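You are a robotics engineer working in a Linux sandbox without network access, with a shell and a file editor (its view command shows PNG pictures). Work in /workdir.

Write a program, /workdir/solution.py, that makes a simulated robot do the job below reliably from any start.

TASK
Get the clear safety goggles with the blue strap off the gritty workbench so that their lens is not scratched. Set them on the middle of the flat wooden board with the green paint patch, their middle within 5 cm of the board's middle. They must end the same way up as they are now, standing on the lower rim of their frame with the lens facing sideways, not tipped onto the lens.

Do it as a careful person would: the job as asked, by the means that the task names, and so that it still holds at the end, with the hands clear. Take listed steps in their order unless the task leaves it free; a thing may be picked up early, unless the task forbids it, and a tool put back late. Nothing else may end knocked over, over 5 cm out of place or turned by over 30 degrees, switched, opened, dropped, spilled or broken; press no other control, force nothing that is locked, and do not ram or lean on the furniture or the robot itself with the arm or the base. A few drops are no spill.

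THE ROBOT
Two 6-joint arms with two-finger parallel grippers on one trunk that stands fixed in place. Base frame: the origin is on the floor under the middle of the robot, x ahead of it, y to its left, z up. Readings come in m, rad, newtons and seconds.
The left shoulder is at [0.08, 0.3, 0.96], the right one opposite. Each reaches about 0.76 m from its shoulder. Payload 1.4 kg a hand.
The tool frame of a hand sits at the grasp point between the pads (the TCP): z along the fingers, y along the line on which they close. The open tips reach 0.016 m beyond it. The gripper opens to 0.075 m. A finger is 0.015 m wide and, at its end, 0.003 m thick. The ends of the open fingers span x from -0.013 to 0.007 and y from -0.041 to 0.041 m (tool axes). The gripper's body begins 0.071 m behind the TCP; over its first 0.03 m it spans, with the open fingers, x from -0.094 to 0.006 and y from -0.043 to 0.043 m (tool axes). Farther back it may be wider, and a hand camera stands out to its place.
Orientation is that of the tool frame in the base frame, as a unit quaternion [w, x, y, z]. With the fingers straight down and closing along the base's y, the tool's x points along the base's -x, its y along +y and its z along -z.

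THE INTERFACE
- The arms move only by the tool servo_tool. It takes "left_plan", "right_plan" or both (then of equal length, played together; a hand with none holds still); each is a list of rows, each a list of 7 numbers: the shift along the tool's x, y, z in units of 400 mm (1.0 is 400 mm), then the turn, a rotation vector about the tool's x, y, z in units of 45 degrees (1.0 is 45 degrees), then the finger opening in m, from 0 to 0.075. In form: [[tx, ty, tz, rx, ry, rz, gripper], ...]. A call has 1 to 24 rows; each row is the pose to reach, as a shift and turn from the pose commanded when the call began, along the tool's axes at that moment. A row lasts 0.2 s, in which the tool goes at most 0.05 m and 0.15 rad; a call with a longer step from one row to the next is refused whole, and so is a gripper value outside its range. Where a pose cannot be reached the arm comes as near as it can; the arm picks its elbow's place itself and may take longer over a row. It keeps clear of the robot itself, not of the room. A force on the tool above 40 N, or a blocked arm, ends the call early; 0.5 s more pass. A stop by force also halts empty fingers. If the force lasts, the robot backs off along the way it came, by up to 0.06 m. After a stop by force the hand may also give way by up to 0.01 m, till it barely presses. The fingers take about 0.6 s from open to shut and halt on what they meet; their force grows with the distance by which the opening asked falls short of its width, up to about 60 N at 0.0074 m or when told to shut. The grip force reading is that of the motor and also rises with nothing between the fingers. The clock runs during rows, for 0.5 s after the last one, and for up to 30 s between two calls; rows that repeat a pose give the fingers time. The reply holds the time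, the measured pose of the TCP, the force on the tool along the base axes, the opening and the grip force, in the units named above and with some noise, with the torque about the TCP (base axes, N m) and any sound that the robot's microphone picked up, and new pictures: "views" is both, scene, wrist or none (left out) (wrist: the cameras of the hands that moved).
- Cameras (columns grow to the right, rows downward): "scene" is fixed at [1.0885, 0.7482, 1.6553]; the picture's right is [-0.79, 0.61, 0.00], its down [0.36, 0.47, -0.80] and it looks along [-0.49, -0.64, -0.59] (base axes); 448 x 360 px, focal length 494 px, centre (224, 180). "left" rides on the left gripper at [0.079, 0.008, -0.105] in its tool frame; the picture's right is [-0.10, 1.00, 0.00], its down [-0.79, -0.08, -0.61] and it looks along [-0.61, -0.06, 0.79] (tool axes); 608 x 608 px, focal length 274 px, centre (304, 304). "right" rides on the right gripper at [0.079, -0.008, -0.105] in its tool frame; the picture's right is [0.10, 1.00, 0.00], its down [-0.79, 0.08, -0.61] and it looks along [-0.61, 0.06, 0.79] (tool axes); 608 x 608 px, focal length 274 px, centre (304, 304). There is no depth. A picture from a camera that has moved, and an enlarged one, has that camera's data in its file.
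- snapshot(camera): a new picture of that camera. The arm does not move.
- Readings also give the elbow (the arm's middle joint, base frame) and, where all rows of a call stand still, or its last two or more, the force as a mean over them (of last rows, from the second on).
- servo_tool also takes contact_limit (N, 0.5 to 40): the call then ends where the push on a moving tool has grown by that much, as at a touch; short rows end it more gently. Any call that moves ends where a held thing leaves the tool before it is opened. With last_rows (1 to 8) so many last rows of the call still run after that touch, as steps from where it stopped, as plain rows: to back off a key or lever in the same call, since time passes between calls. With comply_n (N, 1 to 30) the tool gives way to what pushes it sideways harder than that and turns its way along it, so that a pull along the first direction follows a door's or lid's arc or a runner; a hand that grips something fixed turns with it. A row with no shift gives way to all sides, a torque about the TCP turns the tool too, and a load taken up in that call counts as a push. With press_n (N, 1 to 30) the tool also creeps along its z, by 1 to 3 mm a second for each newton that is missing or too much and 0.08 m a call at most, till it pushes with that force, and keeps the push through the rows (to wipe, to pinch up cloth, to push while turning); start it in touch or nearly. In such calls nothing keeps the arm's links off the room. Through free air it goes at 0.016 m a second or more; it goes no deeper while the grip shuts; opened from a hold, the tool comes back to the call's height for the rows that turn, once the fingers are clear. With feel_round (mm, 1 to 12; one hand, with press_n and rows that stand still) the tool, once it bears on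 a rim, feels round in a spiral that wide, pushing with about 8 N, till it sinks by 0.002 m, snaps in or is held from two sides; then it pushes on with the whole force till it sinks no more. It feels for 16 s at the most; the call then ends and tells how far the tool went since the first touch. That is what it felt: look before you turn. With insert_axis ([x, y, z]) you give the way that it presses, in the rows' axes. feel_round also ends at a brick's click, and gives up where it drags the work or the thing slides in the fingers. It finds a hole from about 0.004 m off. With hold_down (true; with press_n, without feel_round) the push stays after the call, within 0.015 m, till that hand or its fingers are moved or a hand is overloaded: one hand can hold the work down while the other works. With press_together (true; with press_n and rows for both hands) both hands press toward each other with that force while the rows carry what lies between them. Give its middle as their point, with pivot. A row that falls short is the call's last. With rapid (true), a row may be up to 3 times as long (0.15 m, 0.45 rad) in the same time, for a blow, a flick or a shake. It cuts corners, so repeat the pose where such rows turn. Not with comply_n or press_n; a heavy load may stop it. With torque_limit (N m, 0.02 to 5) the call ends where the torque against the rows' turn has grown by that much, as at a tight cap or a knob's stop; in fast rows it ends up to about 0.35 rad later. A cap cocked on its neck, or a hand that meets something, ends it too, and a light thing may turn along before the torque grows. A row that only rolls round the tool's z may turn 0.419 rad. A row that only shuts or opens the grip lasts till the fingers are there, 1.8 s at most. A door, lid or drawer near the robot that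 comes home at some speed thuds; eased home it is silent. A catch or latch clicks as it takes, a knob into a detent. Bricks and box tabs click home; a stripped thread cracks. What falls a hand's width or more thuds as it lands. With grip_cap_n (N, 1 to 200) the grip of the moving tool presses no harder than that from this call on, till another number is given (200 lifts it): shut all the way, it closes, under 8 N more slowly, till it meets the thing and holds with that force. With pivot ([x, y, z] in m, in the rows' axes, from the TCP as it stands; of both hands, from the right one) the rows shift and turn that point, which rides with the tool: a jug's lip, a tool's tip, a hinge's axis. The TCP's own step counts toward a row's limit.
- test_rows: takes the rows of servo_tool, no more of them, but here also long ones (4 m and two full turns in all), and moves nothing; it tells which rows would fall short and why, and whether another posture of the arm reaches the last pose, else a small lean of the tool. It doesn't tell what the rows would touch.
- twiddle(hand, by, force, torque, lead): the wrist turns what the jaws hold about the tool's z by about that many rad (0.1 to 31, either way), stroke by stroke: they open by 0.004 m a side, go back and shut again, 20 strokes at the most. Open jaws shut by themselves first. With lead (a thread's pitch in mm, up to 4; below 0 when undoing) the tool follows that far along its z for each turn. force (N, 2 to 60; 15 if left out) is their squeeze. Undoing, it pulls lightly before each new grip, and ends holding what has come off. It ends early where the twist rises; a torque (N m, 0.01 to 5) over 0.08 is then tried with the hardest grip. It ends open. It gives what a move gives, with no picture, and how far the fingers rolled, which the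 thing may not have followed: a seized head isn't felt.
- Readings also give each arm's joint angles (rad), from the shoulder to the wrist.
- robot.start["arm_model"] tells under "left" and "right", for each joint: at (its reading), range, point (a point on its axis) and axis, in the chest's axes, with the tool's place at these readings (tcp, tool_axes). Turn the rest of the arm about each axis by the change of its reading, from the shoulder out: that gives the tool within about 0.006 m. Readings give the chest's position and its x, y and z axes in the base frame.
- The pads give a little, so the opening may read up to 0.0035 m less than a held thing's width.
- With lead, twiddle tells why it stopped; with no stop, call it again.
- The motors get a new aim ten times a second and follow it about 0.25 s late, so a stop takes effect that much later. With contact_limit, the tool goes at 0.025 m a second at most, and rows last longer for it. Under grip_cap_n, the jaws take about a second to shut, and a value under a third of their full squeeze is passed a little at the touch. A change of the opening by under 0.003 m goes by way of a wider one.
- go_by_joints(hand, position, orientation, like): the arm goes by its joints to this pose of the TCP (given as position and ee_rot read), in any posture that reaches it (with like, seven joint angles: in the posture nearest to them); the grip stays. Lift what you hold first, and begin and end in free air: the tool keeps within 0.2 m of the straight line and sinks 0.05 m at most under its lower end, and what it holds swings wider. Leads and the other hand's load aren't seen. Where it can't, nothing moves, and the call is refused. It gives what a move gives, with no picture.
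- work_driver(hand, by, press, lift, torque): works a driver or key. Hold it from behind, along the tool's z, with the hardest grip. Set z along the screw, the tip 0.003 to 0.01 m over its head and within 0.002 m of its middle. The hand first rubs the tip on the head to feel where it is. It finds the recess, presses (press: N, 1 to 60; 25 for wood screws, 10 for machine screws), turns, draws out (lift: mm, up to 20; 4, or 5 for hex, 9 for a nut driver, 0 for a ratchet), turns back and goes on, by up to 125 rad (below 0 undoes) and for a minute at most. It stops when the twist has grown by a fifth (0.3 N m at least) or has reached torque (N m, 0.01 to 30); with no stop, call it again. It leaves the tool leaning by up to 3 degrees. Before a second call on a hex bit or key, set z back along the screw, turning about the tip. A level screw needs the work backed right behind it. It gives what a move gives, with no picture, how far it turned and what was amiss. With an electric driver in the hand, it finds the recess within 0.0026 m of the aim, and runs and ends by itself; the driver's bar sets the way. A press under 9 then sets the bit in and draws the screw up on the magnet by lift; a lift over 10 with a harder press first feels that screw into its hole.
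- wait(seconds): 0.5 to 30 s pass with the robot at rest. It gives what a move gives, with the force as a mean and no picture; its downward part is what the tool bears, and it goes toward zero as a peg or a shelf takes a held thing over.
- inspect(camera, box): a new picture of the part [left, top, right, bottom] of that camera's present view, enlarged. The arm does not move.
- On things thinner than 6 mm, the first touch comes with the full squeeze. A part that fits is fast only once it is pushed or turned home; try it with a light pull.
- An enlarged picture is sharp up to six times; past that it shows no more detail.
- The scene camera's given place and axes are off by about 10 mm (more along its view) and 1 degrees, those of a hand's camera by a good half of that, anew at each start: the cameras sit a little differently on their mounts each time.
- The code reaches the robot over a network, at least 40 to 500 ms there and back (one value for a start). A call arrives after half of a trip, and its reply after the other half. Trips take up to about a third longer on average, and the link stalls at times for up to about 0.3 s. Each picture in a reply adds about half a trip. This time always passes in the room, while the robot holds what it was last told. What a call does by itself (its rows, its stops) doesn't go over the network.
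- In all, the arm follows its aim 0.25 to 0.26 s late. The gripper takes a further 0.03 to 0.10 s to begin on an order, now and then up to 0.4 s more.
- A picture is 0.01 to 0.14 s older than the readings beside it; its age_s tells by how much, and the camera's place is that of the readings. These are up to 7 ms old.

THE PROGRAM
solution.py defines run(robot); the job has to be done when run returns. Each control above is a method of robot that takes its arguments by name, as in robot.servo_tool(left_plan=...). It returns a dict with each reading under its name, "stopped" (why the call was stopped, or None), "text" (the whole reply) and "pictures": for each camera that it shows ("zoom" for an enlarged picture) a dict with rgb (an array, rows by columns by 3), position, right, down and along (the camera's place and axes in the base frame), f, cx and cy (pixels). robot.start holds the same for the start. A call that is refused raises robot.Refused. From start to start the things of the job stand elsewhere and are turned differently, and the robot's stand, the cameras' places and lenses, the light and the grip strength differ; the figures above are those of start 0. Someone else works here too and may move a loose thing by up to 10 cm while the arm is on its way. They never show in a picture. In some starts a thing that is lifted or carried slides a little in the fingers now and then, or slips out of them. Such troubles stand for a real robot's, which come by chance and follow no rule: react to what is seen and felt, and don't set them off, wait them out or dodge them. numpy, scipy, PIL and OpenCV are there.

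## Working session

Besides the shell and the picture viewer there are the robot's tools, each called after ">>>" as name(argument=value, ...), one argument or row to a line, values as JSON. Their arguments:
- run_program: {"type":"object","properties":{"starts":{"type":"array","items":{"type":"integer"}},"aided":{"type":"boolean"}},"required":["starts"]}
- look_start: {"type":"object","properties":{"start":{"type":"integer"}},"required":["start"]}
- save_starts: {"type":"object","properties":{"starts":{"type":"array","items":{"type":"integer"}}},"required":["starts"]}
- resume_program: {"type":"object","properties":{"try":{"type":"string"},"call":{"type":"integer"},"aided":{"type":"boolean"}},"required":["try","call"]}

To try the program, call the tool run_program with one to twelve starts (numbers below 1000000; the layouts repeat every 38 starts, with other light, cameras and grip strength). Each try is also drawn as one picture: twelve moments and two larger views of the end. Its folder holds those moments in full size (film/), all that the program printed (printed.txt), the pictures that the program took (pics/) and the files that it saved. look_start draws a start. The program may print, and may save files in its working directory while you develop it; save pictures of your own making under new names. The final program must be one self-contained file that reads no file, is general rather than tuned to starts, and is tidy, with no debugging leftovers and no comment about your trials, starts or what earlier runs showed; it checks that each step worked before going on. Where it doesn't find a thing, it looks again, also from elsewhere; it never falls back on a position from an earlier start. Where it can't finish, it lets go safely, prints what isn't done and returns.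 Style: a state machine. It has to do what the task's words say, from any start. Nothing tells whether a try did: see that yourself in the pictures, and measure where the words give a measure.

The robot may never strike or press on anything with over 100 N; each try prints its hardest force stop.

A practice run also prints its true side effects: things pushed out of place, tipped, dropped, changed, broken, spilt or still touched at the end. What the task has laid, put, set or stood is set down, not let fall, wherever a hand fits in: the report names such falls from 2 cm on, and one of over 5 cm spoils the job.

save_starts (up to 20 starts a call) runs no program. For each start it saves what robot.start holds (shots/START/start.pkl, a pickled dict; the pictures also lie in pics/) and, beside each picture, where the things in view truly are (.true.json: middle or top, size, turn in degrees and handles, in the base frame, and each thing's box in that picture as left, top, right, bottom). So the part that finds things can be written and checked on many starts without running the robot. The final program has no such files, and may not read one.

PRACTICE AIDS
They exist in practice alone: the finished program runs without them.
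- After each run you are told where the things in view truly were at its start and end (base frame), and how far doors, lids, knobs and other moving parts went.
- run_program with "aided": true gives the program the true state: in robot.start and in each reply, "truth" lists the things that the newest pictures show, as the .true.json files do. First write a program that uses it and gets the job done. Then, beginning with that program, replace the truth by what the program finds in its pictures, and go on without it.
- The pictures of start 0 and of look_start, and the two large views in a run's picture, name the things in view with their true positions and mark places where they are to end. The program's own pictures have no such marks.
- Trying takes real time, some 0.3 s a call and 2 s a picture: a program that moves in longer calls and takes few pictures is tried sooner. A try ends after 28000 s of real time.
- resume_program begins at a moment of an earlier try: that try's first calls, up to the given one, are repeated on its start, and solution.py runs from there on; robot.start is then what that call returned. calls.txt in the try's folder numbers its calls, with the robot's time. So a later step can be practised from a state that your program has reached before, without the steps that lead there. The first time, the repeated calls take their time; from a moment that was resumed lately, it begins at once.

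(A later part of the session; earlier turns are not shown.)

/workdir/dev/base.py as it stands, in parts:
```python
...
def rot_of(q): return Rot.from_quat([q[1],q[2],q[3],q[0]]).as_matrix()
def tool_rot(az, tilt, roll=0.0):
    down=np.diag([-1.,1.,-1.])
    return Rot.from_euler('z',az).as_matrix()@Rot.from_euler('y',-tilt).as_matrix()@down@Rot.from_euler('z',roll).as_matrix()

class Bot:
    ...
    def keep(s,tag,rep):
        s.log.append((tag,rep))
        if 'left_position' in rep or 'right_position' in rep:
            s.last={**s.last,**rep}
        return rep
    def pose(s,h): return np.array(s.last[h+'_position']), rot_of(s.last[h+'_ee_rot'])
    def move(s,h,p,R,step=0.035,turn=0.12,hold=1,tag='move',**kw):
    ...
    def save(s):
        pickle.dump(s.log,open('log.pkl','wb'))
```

View /workdir/dev/a.png

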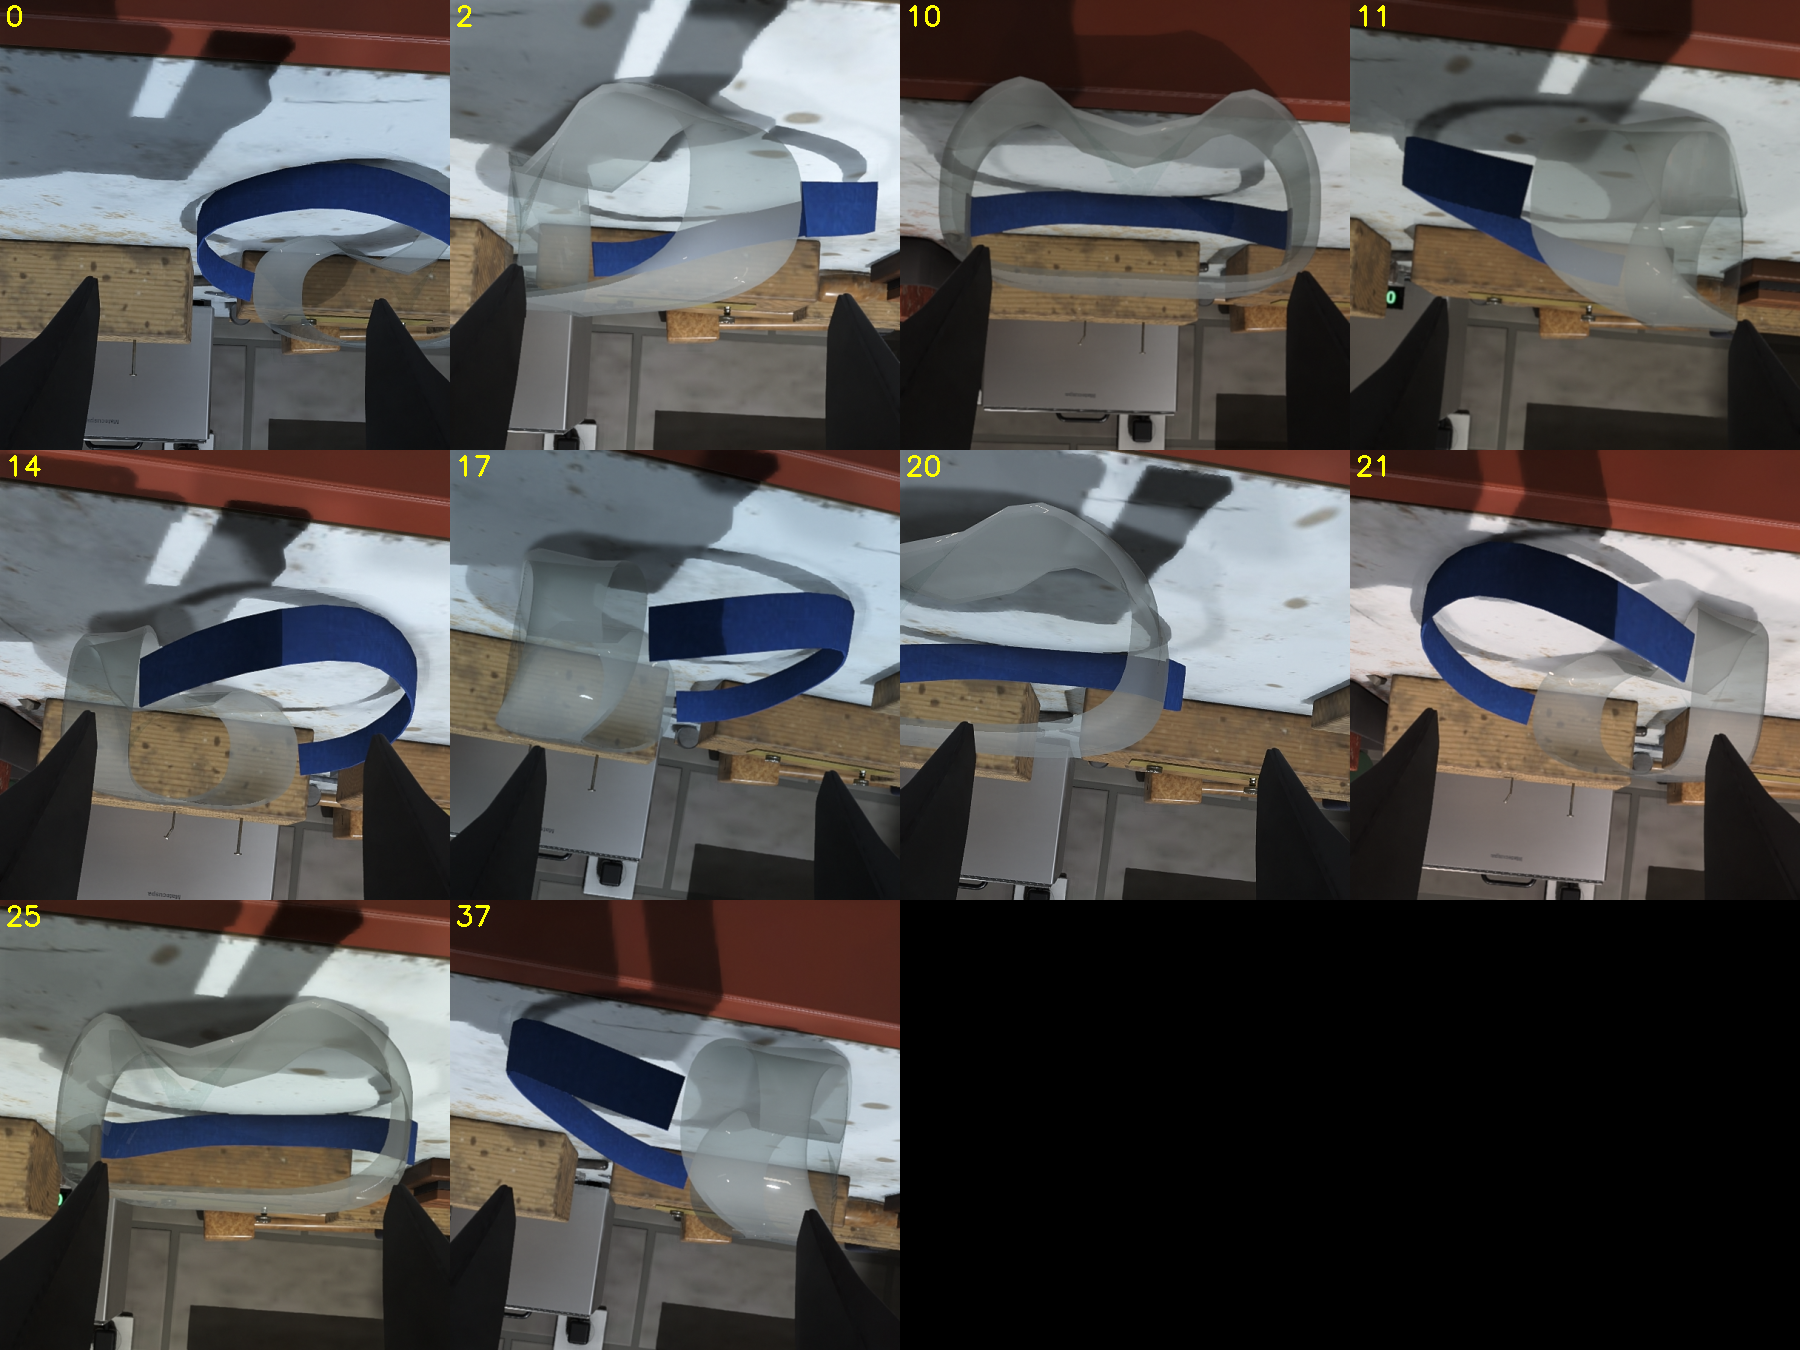

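View /workdir/dev/z.png

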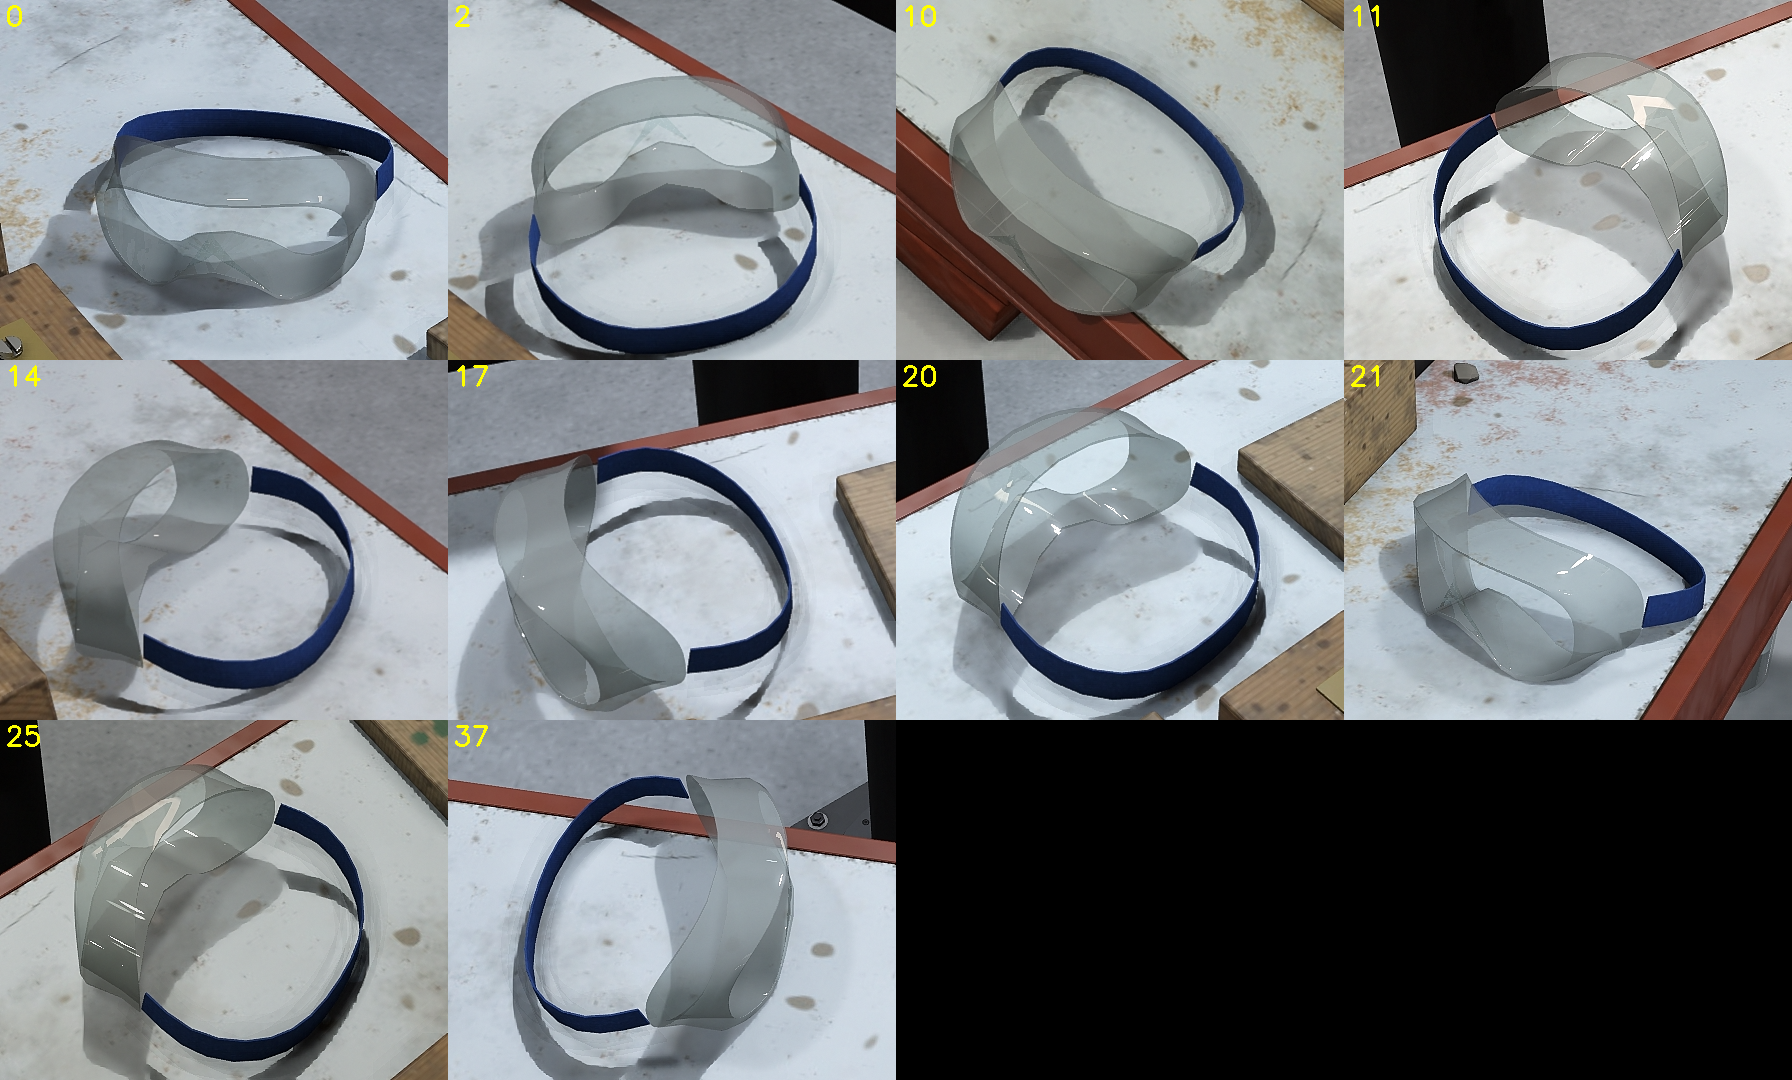

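```bash
cd /workdir && cat > dev/fitmodel.py <<'E'
import pickle, numpy as np, cv2
from scipy.spatial.transform import Rotation as Rot
from scipy.optimize import least_squares
from scipy.spatial import cKDTree
from scipy.interpolate import CubicSpline
S=[0,2,10,11,14,17,20,21,25,37]
def blue(rgb):
    f=cv2.GaussianBlur(rgb.astype(np.float32),(0,0),0.7)
    r,g,b=f[...,0],f[...,1],f[...,2]
    return (b-np.maximum(r,0.5*(r+g)))/(b+r+12)
def project(pic,P):
    d=np.atleast_2d(P)-pic['position']; z=d@pic['along']
    return np.c_[pic['cx']+pic['f']*(d@pic['right'])/z, pic['cy']+pic['f']*(d@pic['down'])/z]
V=[]
for s in S:
    L=pickle.load(open(f'runs/005_start{s}/log.pkl','rb'))
    for t,r in L:
        if t in('zoomg','zoomside'):
            g=[x for x in r['truth'] if x['name']=='safety goggles']
            if not g: continue
            pic=r['pictures']['zoom']
            m=(blue(pic['rgb'])>0.33).astype(np.uint8)
            n,lab,st,_=cv2.connectedComponentsWithStats(m)
            m=np.isin(lab,[i for i in range(1,n) if st[i,4]>300]).astype(np.uint8)
            c=np.vstack([c[:,0] for c in cv2.findContours(m,cv2.RETR_LIST,cv2.CHAIN_APPROX_NONE)[0]]).astype(float)[::4]+0.5
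            V.append(dict(s=s,t=t,pic=pic,c=c,g=np.array(g[0]['centre'])*[1,1,0]+[0,0,0.86],yaw=np.radians(g[0]['yaw'])))
K=9
def curve(m,n=200):
    rad=m[:K]; a_end,zl,zh,sl,sh=m[K:K+5]
    a=np.linspace(0,a_end,K); sp=CubicSpline(np.r_[-a[:0:-1],a],np.r_[rad[:0:-1],rad])
    aa=np.linspace(-a_end,a_end,n); r=sp(aa)
    x=r*np.sin(aa); y=r*np.cos(aa)
    lo=np.c_[x,y,zl+sl*y]; hi=np.c_[x,y,zh+sh*y]
    t=np.linspace(0,1,25)[:,None]
    return np.vstack([lo,hi,lo[0]*t+hi[0]*(1-t),lo[-1]*t+hi[-1]*(1-t)])
def posed(v,P,q):
    R=Rot.from_euler('z',v['yaw']).as_matrix()
    W=(P@R.T+v['g'])
    c=v['pic']['position']
    return (W-v['g'])@Rot.from_rotvec(q[3:]).as_matrix().T+v['g']+q[:3]
def res_v(v,P,q):
    uv=project(v['pic'],posed(v,P,q))
    d,i=cKDTree(uv).query(v['c'])
    j=np.clip(i+1,0,len(uv)-1); j=np.where(np.isin(i,[599,1199,1224,1249]),i-1,j)
    t=uv[j]-uv[i]; t/=np.linalg.norm(t,axis=1)[:,None]+1e-9
    e=v['c']-uv[i]; dn=e[:,0]*t[:,1]-e[:,1]*t[:,0]
    dn=np.where(d>np.abs(dn)+2,np.sign(dn)*d,dn)
    sig=np.r_[[0.012]*3,[0.02 if v['t']=='zoomg' else 0.07]*3]
    return np.r_[dn/1.5,q/sig]
m=np.r_[[0.079,0.080,0.083,0.086,0.087,0.086,0.083,0.080,0.078],1.55,0.03,0.05,0,0]
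Q=np.zeros((len(V),6))
P=curve(m,600)
for k,v in enumerate(V):
    best=None
    for tr in range(12):
        q0=np.r_[np.random.randn(3)*0.008,0,0,0]
        r=least_squares(lambda q:res_v(v,P,q),q0,loss='soft_l1',f_scale=3,x_scale=[.01]*3+[.1]*3,max_nfev=30)
        if best is None or r.cost<best.cost: best=r
    Q[k]=best.x
from scipy.sparse import lil_matrix
def full(x):
    P=curve(x[:K+5],600)
    return np.concatenate([res_v(v,P,x[K+5+6*k:K+11+6*k]) for k,v in enumerate(V)]+[[(x[0]-0.0785)/0.0005]])
x=np.r_[m,Q.ravel()]
n=[len(v['c'])+6 for v in V]; J=lil_matrix((sum(n)+1,len(x))); J[:,:K+5]=1; o=0
for k in range(len(V)): J[o:o+n[k],K+5+6*k:K+11+6*k]=1; o+=n[k]
xs=np.r_[[.005]*K,.1,.005,.005,.05,.05,np.tile([.01]*3+[.1]*3,len(V))]
r=least_squares(full,x,jac_sparsity=J,loss='cauchy',f_scale=1.5,x_scale=xs,max_nfev=80)
x=r.x; print(np.round(x[:K+5],4)); P=curve(x[:K+5],600)
print('xmax',P[:,0].max(),'ymax',P[:,1].max(),'end',P[0],P[600])
ims=[]
for k,v in enumerate(V):
    q=x[K+5+6*k:K+11+6*k]; e=res_v(v,P,q)[:-6]*1.5
    print(v['s'],v['t'],np.round(q[:3]*1000,1),np.round(np.degrees(q[3:]),1),'med',np.round(np.median(abs(e)),2))
    im=v['pic']['rgb'][...,::-1].copy()
    for u in project(v['pic'],posed(v,P,q))[::6]: cv2.circle(im,(int(u[0]),int(u[1])),1,(0,0,255),-1)
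    ims.append(cv2.resize(im,(360,320),interpolation=cv2.INTER_AREA))
while len(ims)%5: ims.append(np.zeros_like(ims[0]))
cv2.imwrite('dev/a.png',np.vstack([np.hstack(ims[k:k+5]) for k in range(0,len(ims),5)]))
pickle.dump((x,V),open('dev/model.pkl','wb'))
E
time python3 dev/fitmodel.py
```

```text
[ 0.0799  0.0812  0.0829  0.0857  0.0873  0.0861  0.0831  0.0799  0.0778
  1.5763  0.0308  0.0492 -0.0023 -0.0022]
xmax 0.0784569825046689 ymax 0.07994952409925132 end [-0.07775482 -0.00042932  0.03083766] [-0.07775482 -0.00042932  0.04924161]
0 zoomg [-4.2 12.3  3.3] [ 10.7 -12.8  -1.9] med 2.07
0 zoomside [9.2 0.5 3.5] [  2.3 -10.3  15.2] med 1.88
2 zoomg [ -1.3   4.2 -26.4] [ -4.6   8.5 -10.9] med 1.6
2 zoomside [-54.4  -5.5  14.5] [-1.9  3.8  8.6] med 3.18
10 zoomg [-67.2  -7.8  75.7] [ 3.1 -9.2  3.2] med 0.64
10 zoomside [ 62.5 -11.7 -20.8] [-3.9 16.7 -1.4] med 2.65
11 zoomg [11.2  7.8  3.2] [11.   5.  -2.2] med 1.73
11 zoomside [ 72.8 -10.6 -15.9] [ 18.8   7.8 -18.6] med 4.05
14 zoomg [36.5 26.  22.2] [-9.3 -7.9  2.6] med 1.51
14 zoomside [-1.5  1.  27.8] [-12.6 -13.6  -1.5] med 1.68
17 zoomg [  6.8 -29.5  -3.3] [-14.6  -0.1  -0.3] med 1.9
17 zoomside [ -4.4 -12.2   3.6] [-12.8  -1.2  -3.8] med 1.8
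20 zoomg [ 20.7 -35.1  38.2] [-4.4 11.4  3.9] med 1.37
20 zoomside [52.1 21.4 -5.3] [ -1.6  16.5 -14.1] med 1.44
21 zoomg [ 19.3  -3.2 -19.3] [15.9 -8.3 -2. ] med 1.47
21 zoomside [18.6 14.9  5. ] [ 20.2 -11.2  -5. ] med 7.21
25 zoomg [-7.5 -4.5 -3.7] [-2.  12.1 -0.4] med 1.58
25 zoomside [ 86.   -6.2 -16.2] [-11.3  11.5 -15.9] med 3.32
37 zoomg [27.7 19.2 42. ] [-0.5 -1.2 -6.4] med 1.63
37 zoomside [-7.7 16.7 14.1] [21.4  0.9 -1.1] med 2.32
real	1m58.808s
user	1m57.545s
sys	0m0.635s
```

View /workdir/dev/a.png

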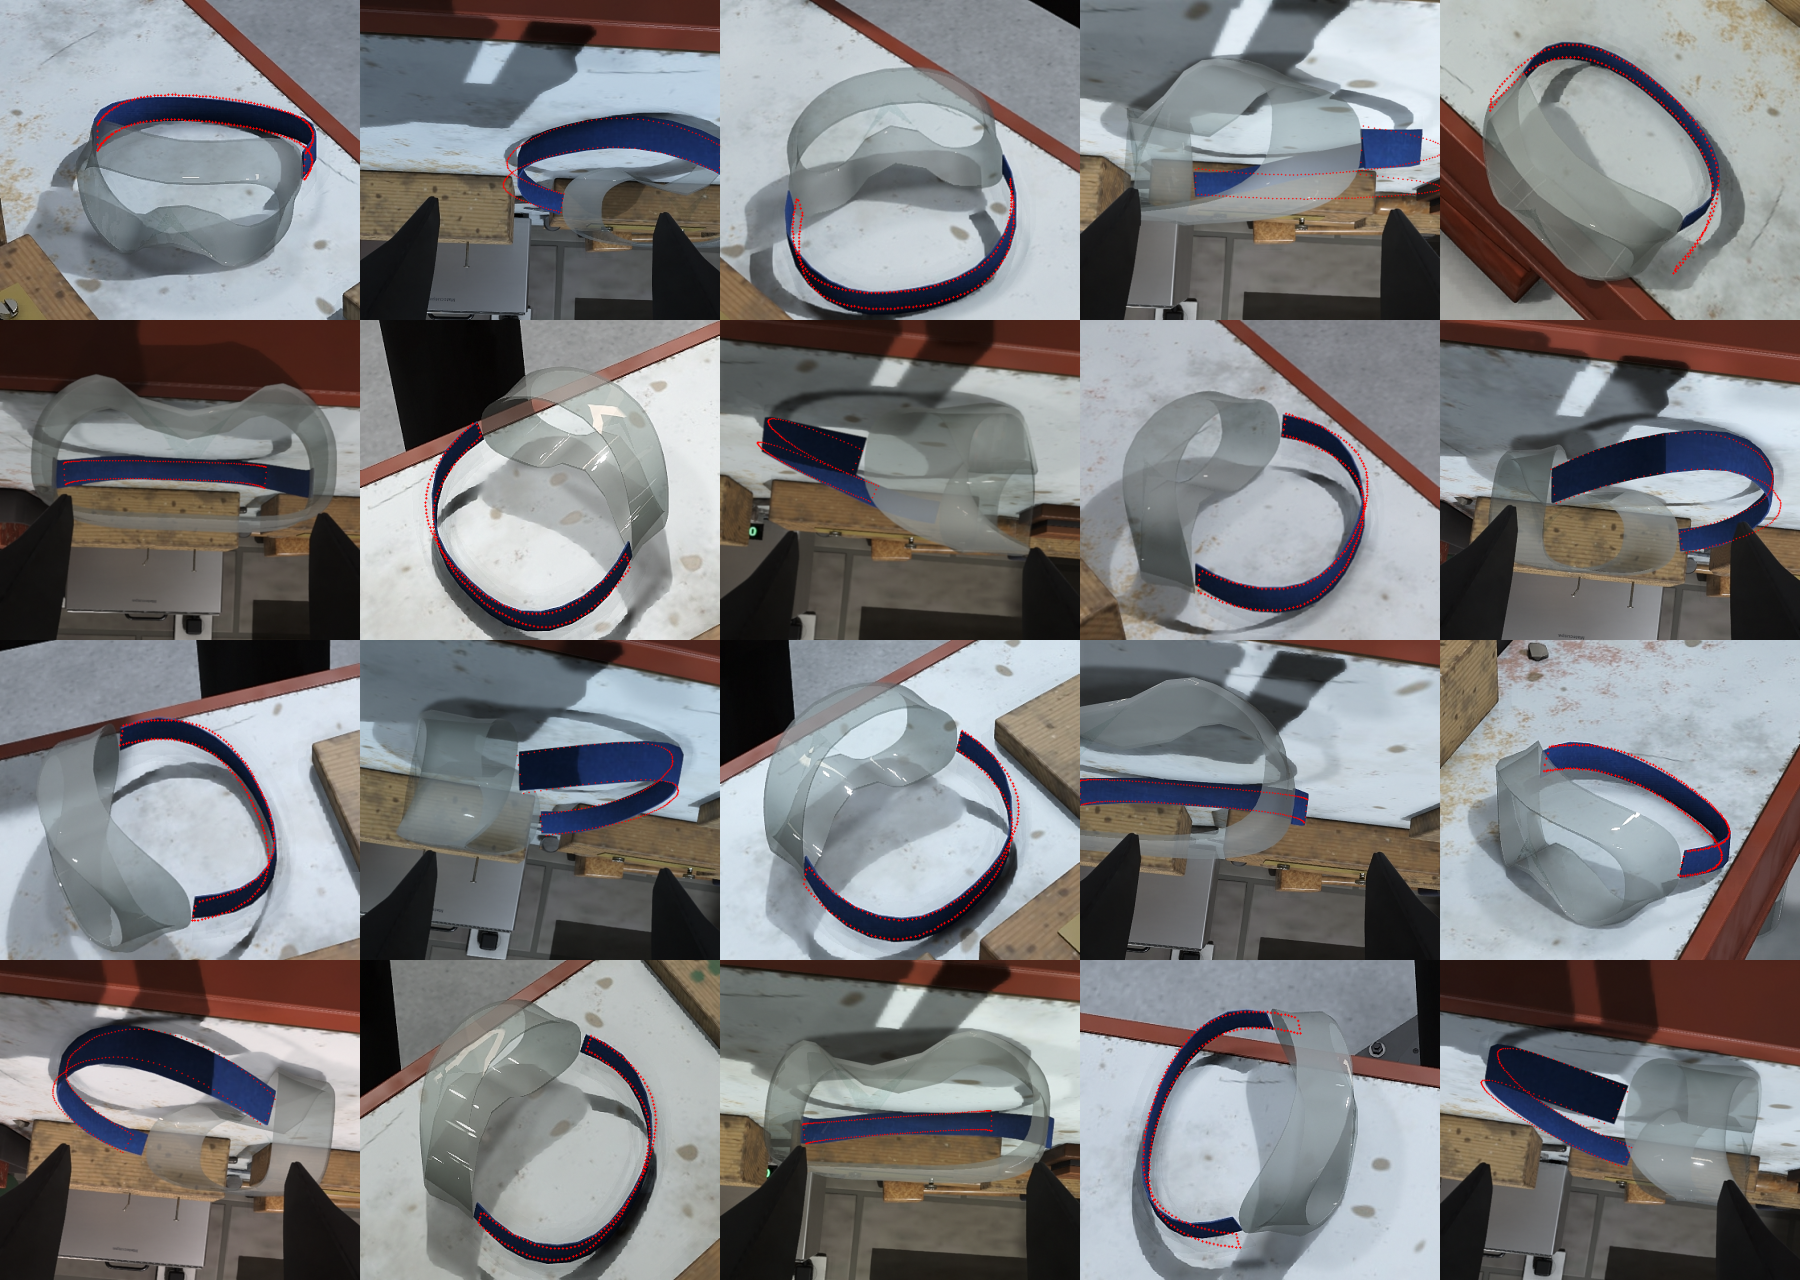

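```bash
cd /workdir && cat > dev/fitmodel2.py <<'E'
import pickle, numpy as np, cv2
from scipy.spatial.transform import Rotation as Rot
from scipy.optimize import least_squares
from scipy.spatial import cKDTree
from scipy.interpolate import CubicSpline
from scipy.sparse import lil_matrix
x0,V=pickle.load(open('dev/model.pkl','rb'))
V=[v for v in V if v['t']=='zoomg']
def project(pic,P):
    d=np.atleast_2d(P)-pic['position']; z=d@pic['along']
    return np.c_[pic['cx']+pic['f']*(d@pic['right'])/z, pic['cy']+pic['f']*(d@pic['down'])/z]
K=7; N=300
def curve(m,n=N):
    rad=m[:K]; a_end,zc,zs,zq,w0,w1,flare=m[K:K+7]
    a=np.linspace(0,1,K); sp=CubicSpline(np.r_[-a[:0:-1],a],np.r_[rad[:0:-1],rad])
    u=np.linspace(-1,1,n); r=sp(u); aa=u*a_end
    y=r*np.cos(aa)
    z=zc+zs*y/0.08+zq*(y/0.08)*(1-y/0.08); w=w0+(w1-w0)*y/0.08
    def edge(s):
        rr=r
        return np.c_[rr*np.sin(aa),rr*np.cos(aa)+s*flare*w/2,z+s*w/2]
    lo,hi=edge(-1),edge(1)
    t=np.linspace(0,1,25)[:,None]
    return np.vstack([lo,hi,lo[0]*t+hi[0]*(1-t),lo[-1]*t+hi[-1]*(1-t)])
NM=K+7
def posed(v,P,q):
    R=Rot.from_euler('z',v['yaw']).as_matrix()
    return P@R.T@Rot.from_rotvec(q[3:]).as_matrix().T+v['g']+q[:3]
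def res_v(v,P,q):
    uv=project(v['pic'],posed(v,P,q))
    d,i=cKDTree(uv).query(v['c'])
    j=np.where(np.isin(i,[N-1,2*N-1,2*N+24,2*N+49]),i-1,i+1)
    t=uv[j]-uv[i]; t/=np.linalg.norm(t,axis=1)[:,None]+1e-9
    e=v['c']-uv[i]; dn=e[:,0]*t[:,1]-e[:,1]*t[:,0]
    dn=np.where(d>np.abs(dn)+2,np.sign(dn)*d,dn)
    return np.r_[dn/3,q/np.r_[[0.010]*3,[0.01]*3]]
m=np.r_[[0.076,0.078,0.082,0.084,0.082,0.078,0.075],1.55,0.04,-0.015,0,0.019,0.021,0.2]
Q=np.zeros((len(V),6)); P=curve(m)
for k,v in enumerate(V):
    uv=project(v['pic'],posed(v,P,Q[k])); 
    sh=(v['c'].min(0)+v['c'].max(0)-uv.min(0)-uv.max(0))/2*((v['g']-v['pic']['position'])@v['pic']['along'])/v['pic']['f']
    Q[k,:3]=sh[0]*v['pic']['right']+sh[1]*v['pic']['down']
def full(x):
    P=curve(x[:NM])
    return np.concatenate([res_v(v,P,x[NM+6*k:NM+6+6*k]) for k,v in enumerate(V)])
x=np.r_[m,Q.ravel()]
n=[len(v['c'])+6 for v in V]; J=lil_matrix((sum(n),len(x))); J[:,:NM]=1; o=0
for k in range(len(V)): J[o:o+n[k],NM+6*k:NM+6+6*k]=1; o+=n[k]
from scipy.optimize._numdiff import approx_derivative, group_columns
grp=group_columns(J.tocsc())
for it in range(40):
    e=full(x); A=approx_derivative(full,x,method='2-point',abs_step=1e-6,sparsity=(J,grp)).toarray()
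    sc=max(0.4,4*0.85**it); w=1/(1+(e/sc)**2)
    o=0
    for k in range(len(V)): o+=n[k]; w[o-6:o]=1
    A=np.clip(A,-1e4,1e4)
    H=A.T@(A*w[:,None]); x=x-np.linalg.solve(H+1e-3*np.diag(np.diag(H)),A.T@(w*e))
print(np.round(x[:NM],4)); P=curve(x[:NM])
print('xmax',P[:,0].max(),'ymax',P[:,1].max(),'end',P[0],P[N],'back',P[N//2],P[N+N//2])
ims=[]
for k,v in enumerate(V):
    q=x[NM+6*k:NM+6+6*k]; e=res_v(v,P,q)[:-6]*3
    print(v['s'],v['t'],np.round(q[:3]*1000,1),np.round(np.degrees(q[3:]),1),'med',np.round(np.median(abs(e)),2))
    im=v['pic']['rgb'][...,::-1].copy()
    for u in project(v['pic'],posed(v,P,q))[::4]: cv2.circle(im,(int(u[0]),int(u[1])),1,(0,0,255),-1)
    ims.append(cv2.resize(im,(360,300),interpolation=cv2.INTER_AREA))
cv2.imwrite('dev/a.png',np.vstack([np.hstack(ims[k:k+5]) for k in range(0,len(ims),5)]))
pickle.dump((x,V),open('dev/model2.pkl','wb'))
E
time python3 dev/fitmodel2.py
```

```text
[ 0.077   0.0786  0.0821  0.0847  0.0859  0.0826  0.0773  1.6357  0.0317
 -0.0275  0.0123  0.018   0.0176  0.0116]
xmax 0.08081567167017778 ymax 0.0770914346392479 end [-0.07715216 -0.00511796  0.02359666] [-0.07715216 -0.00490872  0.04161473] back [ 0.00042117  0.07688641 -0.00313173] [0.00042117 0.07709143 0.01452285]
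0 zoomg [-12.1   5.3  12.2] [-0.2 -0.5 -0.2] med 0.66
2 zoomg [ 9.1  7.1 -6.2] [-0.1 -0.3 -0.2] med 0.64
10 zoomg [ 3.2 19.  -0.7] [ 0.2 -0.4 -0.1] med 0.55
11 zoomg [-0.5  3.9 -8. ] [ 0.3  0.5 -0. ] med 1.39
14 zoomg [ 8.4 -5.9 -8.1] [ 0.1 -0.   0.2] med 0.45
17 zoomg [  3.6 -14.8   0.7] [ 0.1  0.3 -0. ] med 0.39
20 zoomg [  4.6 -10.8  12.4] [-0.2 -0.2 -0.2] med 0.45
21 zoomg [ 5.9  1.4 -2.5] [ 0.2  0.3 -0. ] med 0.8
25 zoomg [-1.1  0.1 -1.5] [ 0.1  0.1 -0.2] med 0.92
37 zoomg [ -2.9 -12.1   1.8] [ 0.1 -0.3 -0.2] med 0.49
real	0m15.050s
user	0m18.802s
sys	0m0.351s
```

View /workdir/dev/a.png

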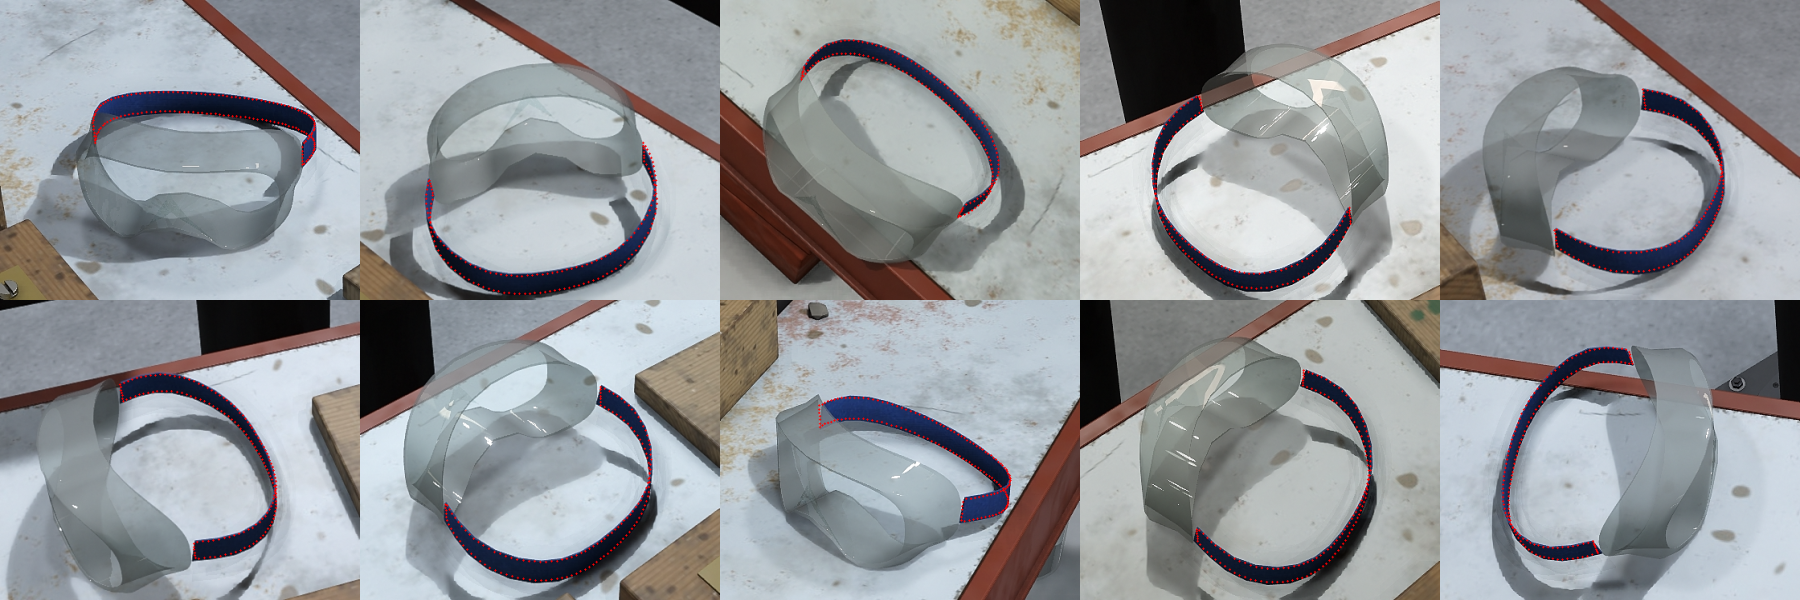

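```bash
cd /workdir && cat > dev/ik.py <<'E'

SHOULDER={'left':np.array([0.06,0.3,0.96]),'right':np.array([0.06,-0.3,0.96])}
def ik(hand,p,R):
    """batch: p (...,3), R (...,3,3) -> base yaw, q2, q4, q5, wrist yaw, roll, stretch"""
    x,y,z=R[...,:,0],R[...,:,1],R[...,:,2]
    W=p-0.044*x-0.1665*z-SHOULDER[hand]
    az=np.arctan2(W[...,1],W[...,0])
    er=np.stack([np.cos(az),np.sin(az),0*az],-1); et=np.stack([-np.sin(az),np.cos(az),0*az],-1)
    zr=(z*er).sum(-1); zt=(z*et).sum(-1); zz=z[...,2]
    pitch=np.pi-np.arctan2(zr,-zz)
    wy=np.arcsin(np.clip(zt,-1,1))
    n=-np.cos(pitch)[...,None]*er+np.sin(pitch)[...,None]*np.array([0,0,1.])
    roll=np.arctan2((n*y).sum(-1),-(n*x).sum(-1))
    r=np.hypot(W[...,0],W[...,1])-0.02-0.074*np.sin(pitch); h=W[...,2]-0.074*np.cos(pitch)
    d=np.hypot(r,h); L1,L2=0.264,0.2522
    bend=np.arccos(np.clip((d*d-L1*L1-L2*L2)/(2*L1*L2),-1,1))
    q2=np.arctan2(r,h)-np.arctan2(L2*np.sin(bend),L1+L2*np.cos(bend))
    q4=bend+0.2401
    return np.stack([az,q2,q4,pitch-q2-q4,wy,roll,d],-1)
E
cat dev/base.py dev/ik.py > dev/t.py; cat >> dev/t.py <<'E'
L=pickle.load(open('runs/004_start1/log.pkl','rb'))
for t,r in L[2:]:
    if 'right_position' in r:
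        print(np.round(ik('right',np.array(r['right_position']),rot_of(r['right_ee_rot'])),3), np.round(np.array(r['right_joint angles'])-[0,0,0,0,0,np.pi/2,0],3))
r=L[0][1]; print(np.round(ik('left',np.array(r['left_position']),rot_of(r['left_ee_rot'])),3), r['left_joint angles'])
E
python3 dev/t.py
cat dev/base.py dev/ik.py > solution.py; cat >> solution.py <<'E'

def truth(rep,name):
    return [t for t in rep['truth'] if t['name']==name]
def run(robot):
    b=Bot(robot)
    for h in ('right','left'):
        p,R=b.pose(h)
        b.move(h,[p[0],p[1],1.0],R)
    g=truth(robot.start,'safety goggles')[0]
    yaw=np.radians(g['yaw']); tilt=0.0 if abs(g['yaw']-10)<2 else 0.7
    def grasp(g):
        yaw=np.radians(g['yaw']); c=np.array(g['centre']); best=None
        for sx in (-1,1):
            p=np.r_[c[:2],0.86]+Rot.from_euler('z',yaw).apply([sx*0.0805,0.022,0.033])
            for az in (yaw+np.pi/2,yaw-np.pi/2):
                R=tool_rot(az,tilt); q=ik('right',p,R)
                cost=abs(q[5])+q[6]*3
                if best is None or cost<best[0]: best=(cost,p,R)
        return best[1:]
    p,R=grasp(g)
    rep=b.move('right',p-0.07*R[:,2]+[0,0,0.03],R,views='both',tag='pre')
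    p,R=grasp(truth(rep,'safety goggles')[0])
    b.grip['right']=0.045
    rep=b.move('right',p-0.04*R[:,2],R,views='wrist',tag='pre2')
    rep=b.move('right',p,R,step=0.015,views='both',tag='at'); print(truth(rep,'safety goggles'))
    b.grip['right']=0.0
    rep=b.keep('shut',robot.servo_tool(right_plan=[[0,0,0,0,0,0,0.0]]*3,views='both')); print(rep['right_opening'],rep['right_grasp_force'],truth(rep,'safety goggles'))
    rep=b.move('right',p+[0,0,0.04],R,step=0.015,views='both',tag='lift'); print(truth(rep,'safety goggles'))
    b.keep('zoom',robot.inspect(camera='scene',box=truth(rep,'safety goggles')[0].get('box',[100,80,350,280])))
    rep=b.move('right',p+[0,0.08,0.04],R,step=0.02,views='both',tag='carry'); print(truth(rep,'safety goggles'))
    rep=b.move('right',p+[0,0.08,0.0],R,step=0.01,views='both',tag='down'); print(truth(rep,'safety goggles'))
    b.grip['right']=0.04
    rep=b.keep('open',robot.servo_tool(right_plan=[[0,0,0,0,0,0,0.04]]*3,views='both')); print(truth(rep,'safety goggles'))
    rep=b.move('right',p+[0,0.08,0.0]-0.08*R[:,2],R,step=0.02,views='both',tag='away')
    b.save()
E
```

```text
[-0.005  0.072  1.689  1.398 -0.004 -0.003  0.387] [-0.005  0.072  0.     1.691  1.398  0.003 -0.003]
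[-0.811  0.175  1.531  1.421  0.008 -0.016  0.412] [-0.812  0.175  0.     1.534  1.419 -0.009 -0.017]
[0.107 0.334 1.4   1.405 0.01  0.113 0.432] [ 0.108  0.333  0.     1.401  1.403 -0.009  0.112]
[ 0.18  -0.307  2.048  0.914 -0.086  0.157  0.319] [ 0.18  -0.305  0.     2.047  0.915  0.087  0.157]
[-0.131  0.114  1.663  1.196  0.253 -1.005  0.391] [-0.131  0.115  0.     1.663  1.196 -0.253 -1.005]
[ 0.369  0.215  1.536  1.293 -0.278  1.244  0.412] [0.368 0.216 0.    1.536 1.293 0.277 1.243]
[ 0.049  0.418  1.323  1.399 -0.006 -1.444  0.442] [ 0.049  0.419  0.     1.323  1.398  0.005 -1.443]
[ 0.098  0.624  1.008  1.514 -0.004  0.096  0.479] [0.098 0.623 0.    1.012 1.511 0.002 0.096]
[0.172 0.468 1.275 1.412 0.003 1.674 0.449] [ 0.171  0.464  0.     1.279  1.408 -0.002  1.676]
[-7.000e-03  4.680e-01  1.626e+00  1.047e+00 -6.000e-03  1.000e-03
  3.970e-01] [0.005, 0.468, 0.0, 1.628, 1.045, 1.564, -0.003]
```

>>> run_program(
  starts=[17,16],
  aided=true,
)

```text
start 17: the program ran to its end; ended at 24 s after 12 calls; force stops 0; side effects: none; picture: runs/006_start17/film.png
truly, at the start (base frame, m): safety goggles middle [0.478, -0.189, 0.897], turned 10.0 degrees; old painted board middle [0.481, 0.059, 0.87], turned 3.0 degrees; oilstone middle [0.652, 0.23, 0.876], turned -90.0 degrees; paring chisel middle [0.735, 0.21, 0.87], turned 84.0 degrees; pine block middle [0.655, -0.285, 0.895], turned -90.0 degrees; wedge carton middle [0.721, 0.443, 0.918], turned -111.0 degrees; left screw thread middle [0.655, -0.005, 0.91], slid to -0.0075 (shut -0.008, open 0.0); left screw middle [0.655, -0.005, 0.917], turned to -1080.0 degrees (shut -1080.0, open 0.0); right screw middle [0.655, -0.085, 0.909], turned to 0.0 degrees (shut -1080.0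, open 0.0); marked pine rail middle [0.815, 0.2, 0.88], turned -90.0 degrees; beech block with a brass plate middle [0.655, -0.045, 0.883], turned -90.0 degrees; oil can middle [0.5, -0.32, 0.533], turned 70.0 degrees
truly, at the end (base frame, m): safety goggles middle [0.491, -0.083, 0.906], turned 21.0 degrees; old painted board middle [0.481, 0.059, 0.87], turned 3.0 degrees; right screw middle [0.655, -0.085, 0.909], turned to 0.0 degrees (shut -1080.0, open 0.0); beech block with a brass plate middle [0.655, -0.045, 0.883], turned -90.0 degrees; left screw middle [0.655, -0.005, 0.917], turned to -1080.0 degrees (shut -1080.0, open 0.0); left screw thread middle [0.655, -0.005, 0.91], slid to -0.0075 (shut -0.008, open 0.0); oilstone middle [0.652, 0.23, 0.876], turned -90.0 degrees; pine block middle [0.655, -0.285, 0.895], turned -90.0 degrees; wedge carton middle [0.721, 0.443, 0.918], turned -111.0 degrees; paring chisel middle [0.735, 0.21, 0.87], turned 84.0 degrees; steel flat bar middle [0.755, -0.045, 0.865], turned -90.0 degrees; tool tub middle [0.384, 0.7, 0.902], turned -90.0 degrees; grey bolster middle [0.5, 0.714, 0.914], turned -99.0 degrees; cabinet screwdriver middle [0.825, -0.06, 0.868], turned -83.0 degrees; marked pine rail middle [0.815, 0.2, 0.88], turned -90.0 degrees
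truly, parts that move: left screw thread slides from -8 (shut) to 0 (open) mm: -7.5 at the start, -7.5 to -7.5 on the way, -7.5 at the end; left screw turns from -1080 (shut) to 0 (open) degrees: -1080 at the start, -1080 to -1080 on the way, -1080 at the end; right screw turns from -1080 (shut) to 0 (open) degrees: 0 at the start, 0 to 0 on the way, 0 at the end
move right t 1.7 err mm [ 0.9 -0.1 -3.8] deg [ 0.   0.7 -0. ] F [0.1, -0.6, -2.0] open 0.0752 0.0 None
move left t 3.5 err mm [-0.9  0.5 -2.2] deg [-0.   0.5 -0. ] F [-2.9, 0.0, -1.3] open 0.075 0.0 None
pre right t 7.5 err mm [-3.  -1.1  6.9] deg [ 0.3 -0.9 -0.5] F [-2.6, -1.6, -0.9] open 0.0752 0.1 None
pre2 right t 9.2 err mm [5.4 3.6 4.3] deg [-0.1 -0.3  0.4] F [2.5, 0.9, 2.6] open 0.0448 0.1 None
at right t 10.9 err mm [-0.9 -2.  -2.1] deg [-0.1 -0.2  0.1] F [-0.3, 0.3, 1.9] open 0.0448 0.0 None
[{'name': 'safety goggles', 'centre': [0.478, -0.189, 0.897], 'size': [0.164, 0.159, 0.076], 'yaw': 10.0, 'tilt': 1, 'foot_top_z': [0.859, 0.936]}]
0.005 60.2 [{'name': 'safety goggles', 'centre': [0.478, -0.16, 0.898], 'size': [0.164, 0.159, 0.076], 'yaw': 29.0, 'tilt': 1, 'foot_top_z': [0.858, 0.938]}]
lift right t 15.0 err mm [-4.9 -2.5 -9.5] deg [-0.7  2.1 -0. ] F [1.5, -0.1, -2.0] open 0.0039 59.9 None
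[{'name': 'safety goggles', 'centre': [0.477, -0.173, 0.91], 'size': [0.164, 0.159, 0.076], 'yaw': 22.0, 'tilt': 4, 'foot_top_z': [0.866, 0.955]}]
carry right t 17.6 err mm [-1.3  2.   9.8] deg [ 0.8 -1.2  0.3] F [-3.6, -3.9, -1.2] open 0.0039 60.3 None
[{'name': 'safety goggles', 'centre': [0.481, -0.087, 0.935], 'size': [0.164, 0.159, 0.076], 'yaw': 22.0, 'tilt': 4, 'foot_top_z': [0.889, 0.981]}]
down right t 19.9 err mm [ 6.6  5.3 18.9] deg [ 1.2 -2.3 -0.2] F [0.7, 1.5, 7.8] open 0.0042 59.6 None
[{'name': 'safety goggles', 'centre': [0.487, -0.084, 0.911], 'size': [0.164, 0.159, 0.076], 'yaw': 21.0, 'tilt': 11, 'foot_top_z': [0.852, 0.969]}]
[{'name': 'safety goggles', 'centre': [0.491, -0.083, 0.906], 'size': [0.164, 0.159, 0.076], 'yaw': 21.0, 'tilt': 9, 'foot_top_z': [0.857, 0.956]}]
away right t 24.0 err mm [  0.6  -3.9 -10.5] deg [-1.   0.6 -0.2] F [-6.3, -3.3, -3.5] open 0.04 0.1 None

start 16: the program ran to its end; ended at 23 s after 12 calls; force stops 0; side effects: none; picture: runs/006_start16/film.png
truly, at the start (base frame, m): safety goggles middle [0.425, -0.14, 0.897], turned 58.0 degrees; old painted board middle [0.504, 0.126, 0.87], turned 174.0 degrees; oilstone middle [0.652, 0.28, 0.876], turned -90.0 degrees; pine block middle [0.655, -0.235, 0.895], turned -90.0 degrees; nail middle [0.655, -0.18, 0.946], slid to 0.0 (shut 0.0, open 0.029); paring chisel middle [0.735, 0.26, 0.87], turned 84.0 degrees; left screw thread middle [0.655, 0.045, 0.91], slid to -0.0075 (shut -0.008, open 0.0); left screw middle [0.655, 0.045, 0.917], turned to -1080.0 degrees (shut -1080.0, open 0.0); right screw middle [0.655, -0.035, 0.909], turned to 0.0 degrees (shut -1080.0, open 0.0); wedge carton middle [0.721, 0.493, 0.918], turned -111.0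 degrees; beech block with a brass plate middle [0.655, 0.005, 0.883], turned -90.0 degrees; chalked brick middle [0.73, -0.52, 0.9], turned -90.0 degrees; brick cutting tray middle [0.73, -0.52, 0.882], turned -90.0 degrees; burred cold chisel middle [0.802, -0.25, 0.87], turned -95.0 degrees; marked pine rail middle [0.815, 0.25, 0.88], turned -90.0 degrees
truly, at the end (base frame, m): safety goggles middle [0.419, -0.055, 0.897], turned 63.0 degrees; old painted board middle [0.504, 0.126, 0.87], turned 174.0 degrees; oilstone middle [0.652, 0.28, 0.876], turned -90.0 degrees; right screw middle [0.655, -0.035, 0.909], turned to 0.0 degrees (shut -1080.0, open 0.0); beech block with a brass plate middle [0.655, 0.005, 0.883], turned -90.0 degrees; left screw middle [0.655, 0.045, 0.917], turned to -1080.0 degrees (shut -1080.0, open 0.0); paring chisel middle [0.735, 0.26, 0.87], turned 84.0 degrees; left screw thread middle [0.655, 0.045, 0.91], slid to -0.0075 (shut -0.008, open 0.0); pine block middle [0.655, -0.235, 0.895], turned -90.0 degrees; wedge carton middle [0.721, 0.493, 0.918], turned -111.0 degrees; marked pine rail middle [0.815, 0.25, 0.88], turned -90.0 degrees; centre punch middle [0.748, -0.165, 0.865], turned -66.0 degrees; mortar lump middle [0.613, -0.415, 0.865], turned -40.0 degrees
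truly, parts that move: nail slides from 0 (shut) to 29 (open) mm: 0 at the start, 0 to 0 on the way, 0 at the end; left screw thread slides from -8 (shut) to 0 (open) mm: -7.5 at the start, -7.5 to -7.5 on the way, -7.5 at the end; left screw turns from -1080 (shut) to 0 (open) degrees: -1080 at the start, -1080 to -1080 on the way, -1080 at the end; right screw turns from -1080 (shut) to 0 (open) degrees: 0 at the start, 0 to 0 on the way, 0 at the end
move right t 1.8 err mm [ 0.  -0.5 -2.9] deg [-0.   0.3 -0.1] F [-3.3, 0.3, -2.8] open 0.0753 0.0 None
move left t 3.6 err mm [-0.7 -0.2 -2.5] deg [-0.   0.2  0. ] F [-4.5, 0.2, -2.9] open 0.0749 0.1 None
pre right t 6.2 err mm [2.6 2.4 5.3] deg [ 1.  -0.7  0.5] F [0.4, 0.7, 0.5] open 0.0753 0.1 None
pre2 right t 8.0 err mm [-1.8 -1.1  1.6] deg [-0.5 -0.2 -0.4] F [-0.5, 0.0, 2.4] open 0.0447 0.1 None
at right t 9.8 err mm [ 0.2 -1.7  0.4] deg [-0.2 -0.1 -0.2] F [0.0, 0.6, 1.2] open 0.0447 0.0 None
[{'name': 'safety goggles', 'centre': [0.425, -0.14, 0.897], 'size': [0.164, 0.159, 0.076], 'yaw': 58.0, 'tilt': 1, 'foot_top_z': [0.859, 0.936]}]
0.0046 55.0 [{'name': 'safety goggles', 'centre': [0.417, -0.135, 0.898], 'size': [0.164, 0.159, 0.076], 'yaw': 64.0, 'tilt': 1, 'foot_top_z': [0.858, 0.938]}]
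lift right t 13.7 err mm [-5.7 -3.6 -9.7] deg [-1.2  2.   0.1] F [0.4, 0.1, -2.7] open 0.0046 54.6 None
[{'name': 'safety goggles', 'centre': [0.412, -0.138, 0.927], 'size': [0.164, 0.159, 0.076], 'yaw': 64.0, 'tilt': 2, 'foot_top_z': [0.885, 0.969]}]
carry right t 16.4 err mm [-0.9  0.9  5.8] deg [ 0.9 -0.1  0.4] F [-1.9, -3.2, -2.5] open 0.0046 54.7 None
[{'name': 'safety goggles', 'centre': [0.416, -0.053, 0.945], 'size': [0.164, 0.159, 0.076], 'yaw': 65.0, 'tilt': 2, 'foot_top_z': [0.904, 0.987]}]
down right t 18.8 err mm [2.6 1.7 4.6] deg [ 0.2 -0.3  0.2] F [-0.2, 0.2, 1.4] open 0.0046 54.9 None
[{'name': 'safety goggles', 'centre': [0.419, -0.052, 0.904], 'size': [0.164, 0.159, 0.076], 'yaw': 65.0, 'tilt': 1, 'foot_top_z': [0.864, 0.944]}]
[{'name': 'safety goggles', 'centre': [0.419, -0.055, 0.897], 'size': [0.164, 0.159, 0.076], 'yaw': 63.0, 'tilt': 1, 'foot_top_z': [0.859, 0.936]}]
away right t 23.0 err mm [ 1.  -0.8 -7.9] deg [-0.5 -0.1 -0.6] F [1.4, -0.1, 0.6] open 0.0397 0.3 None
```

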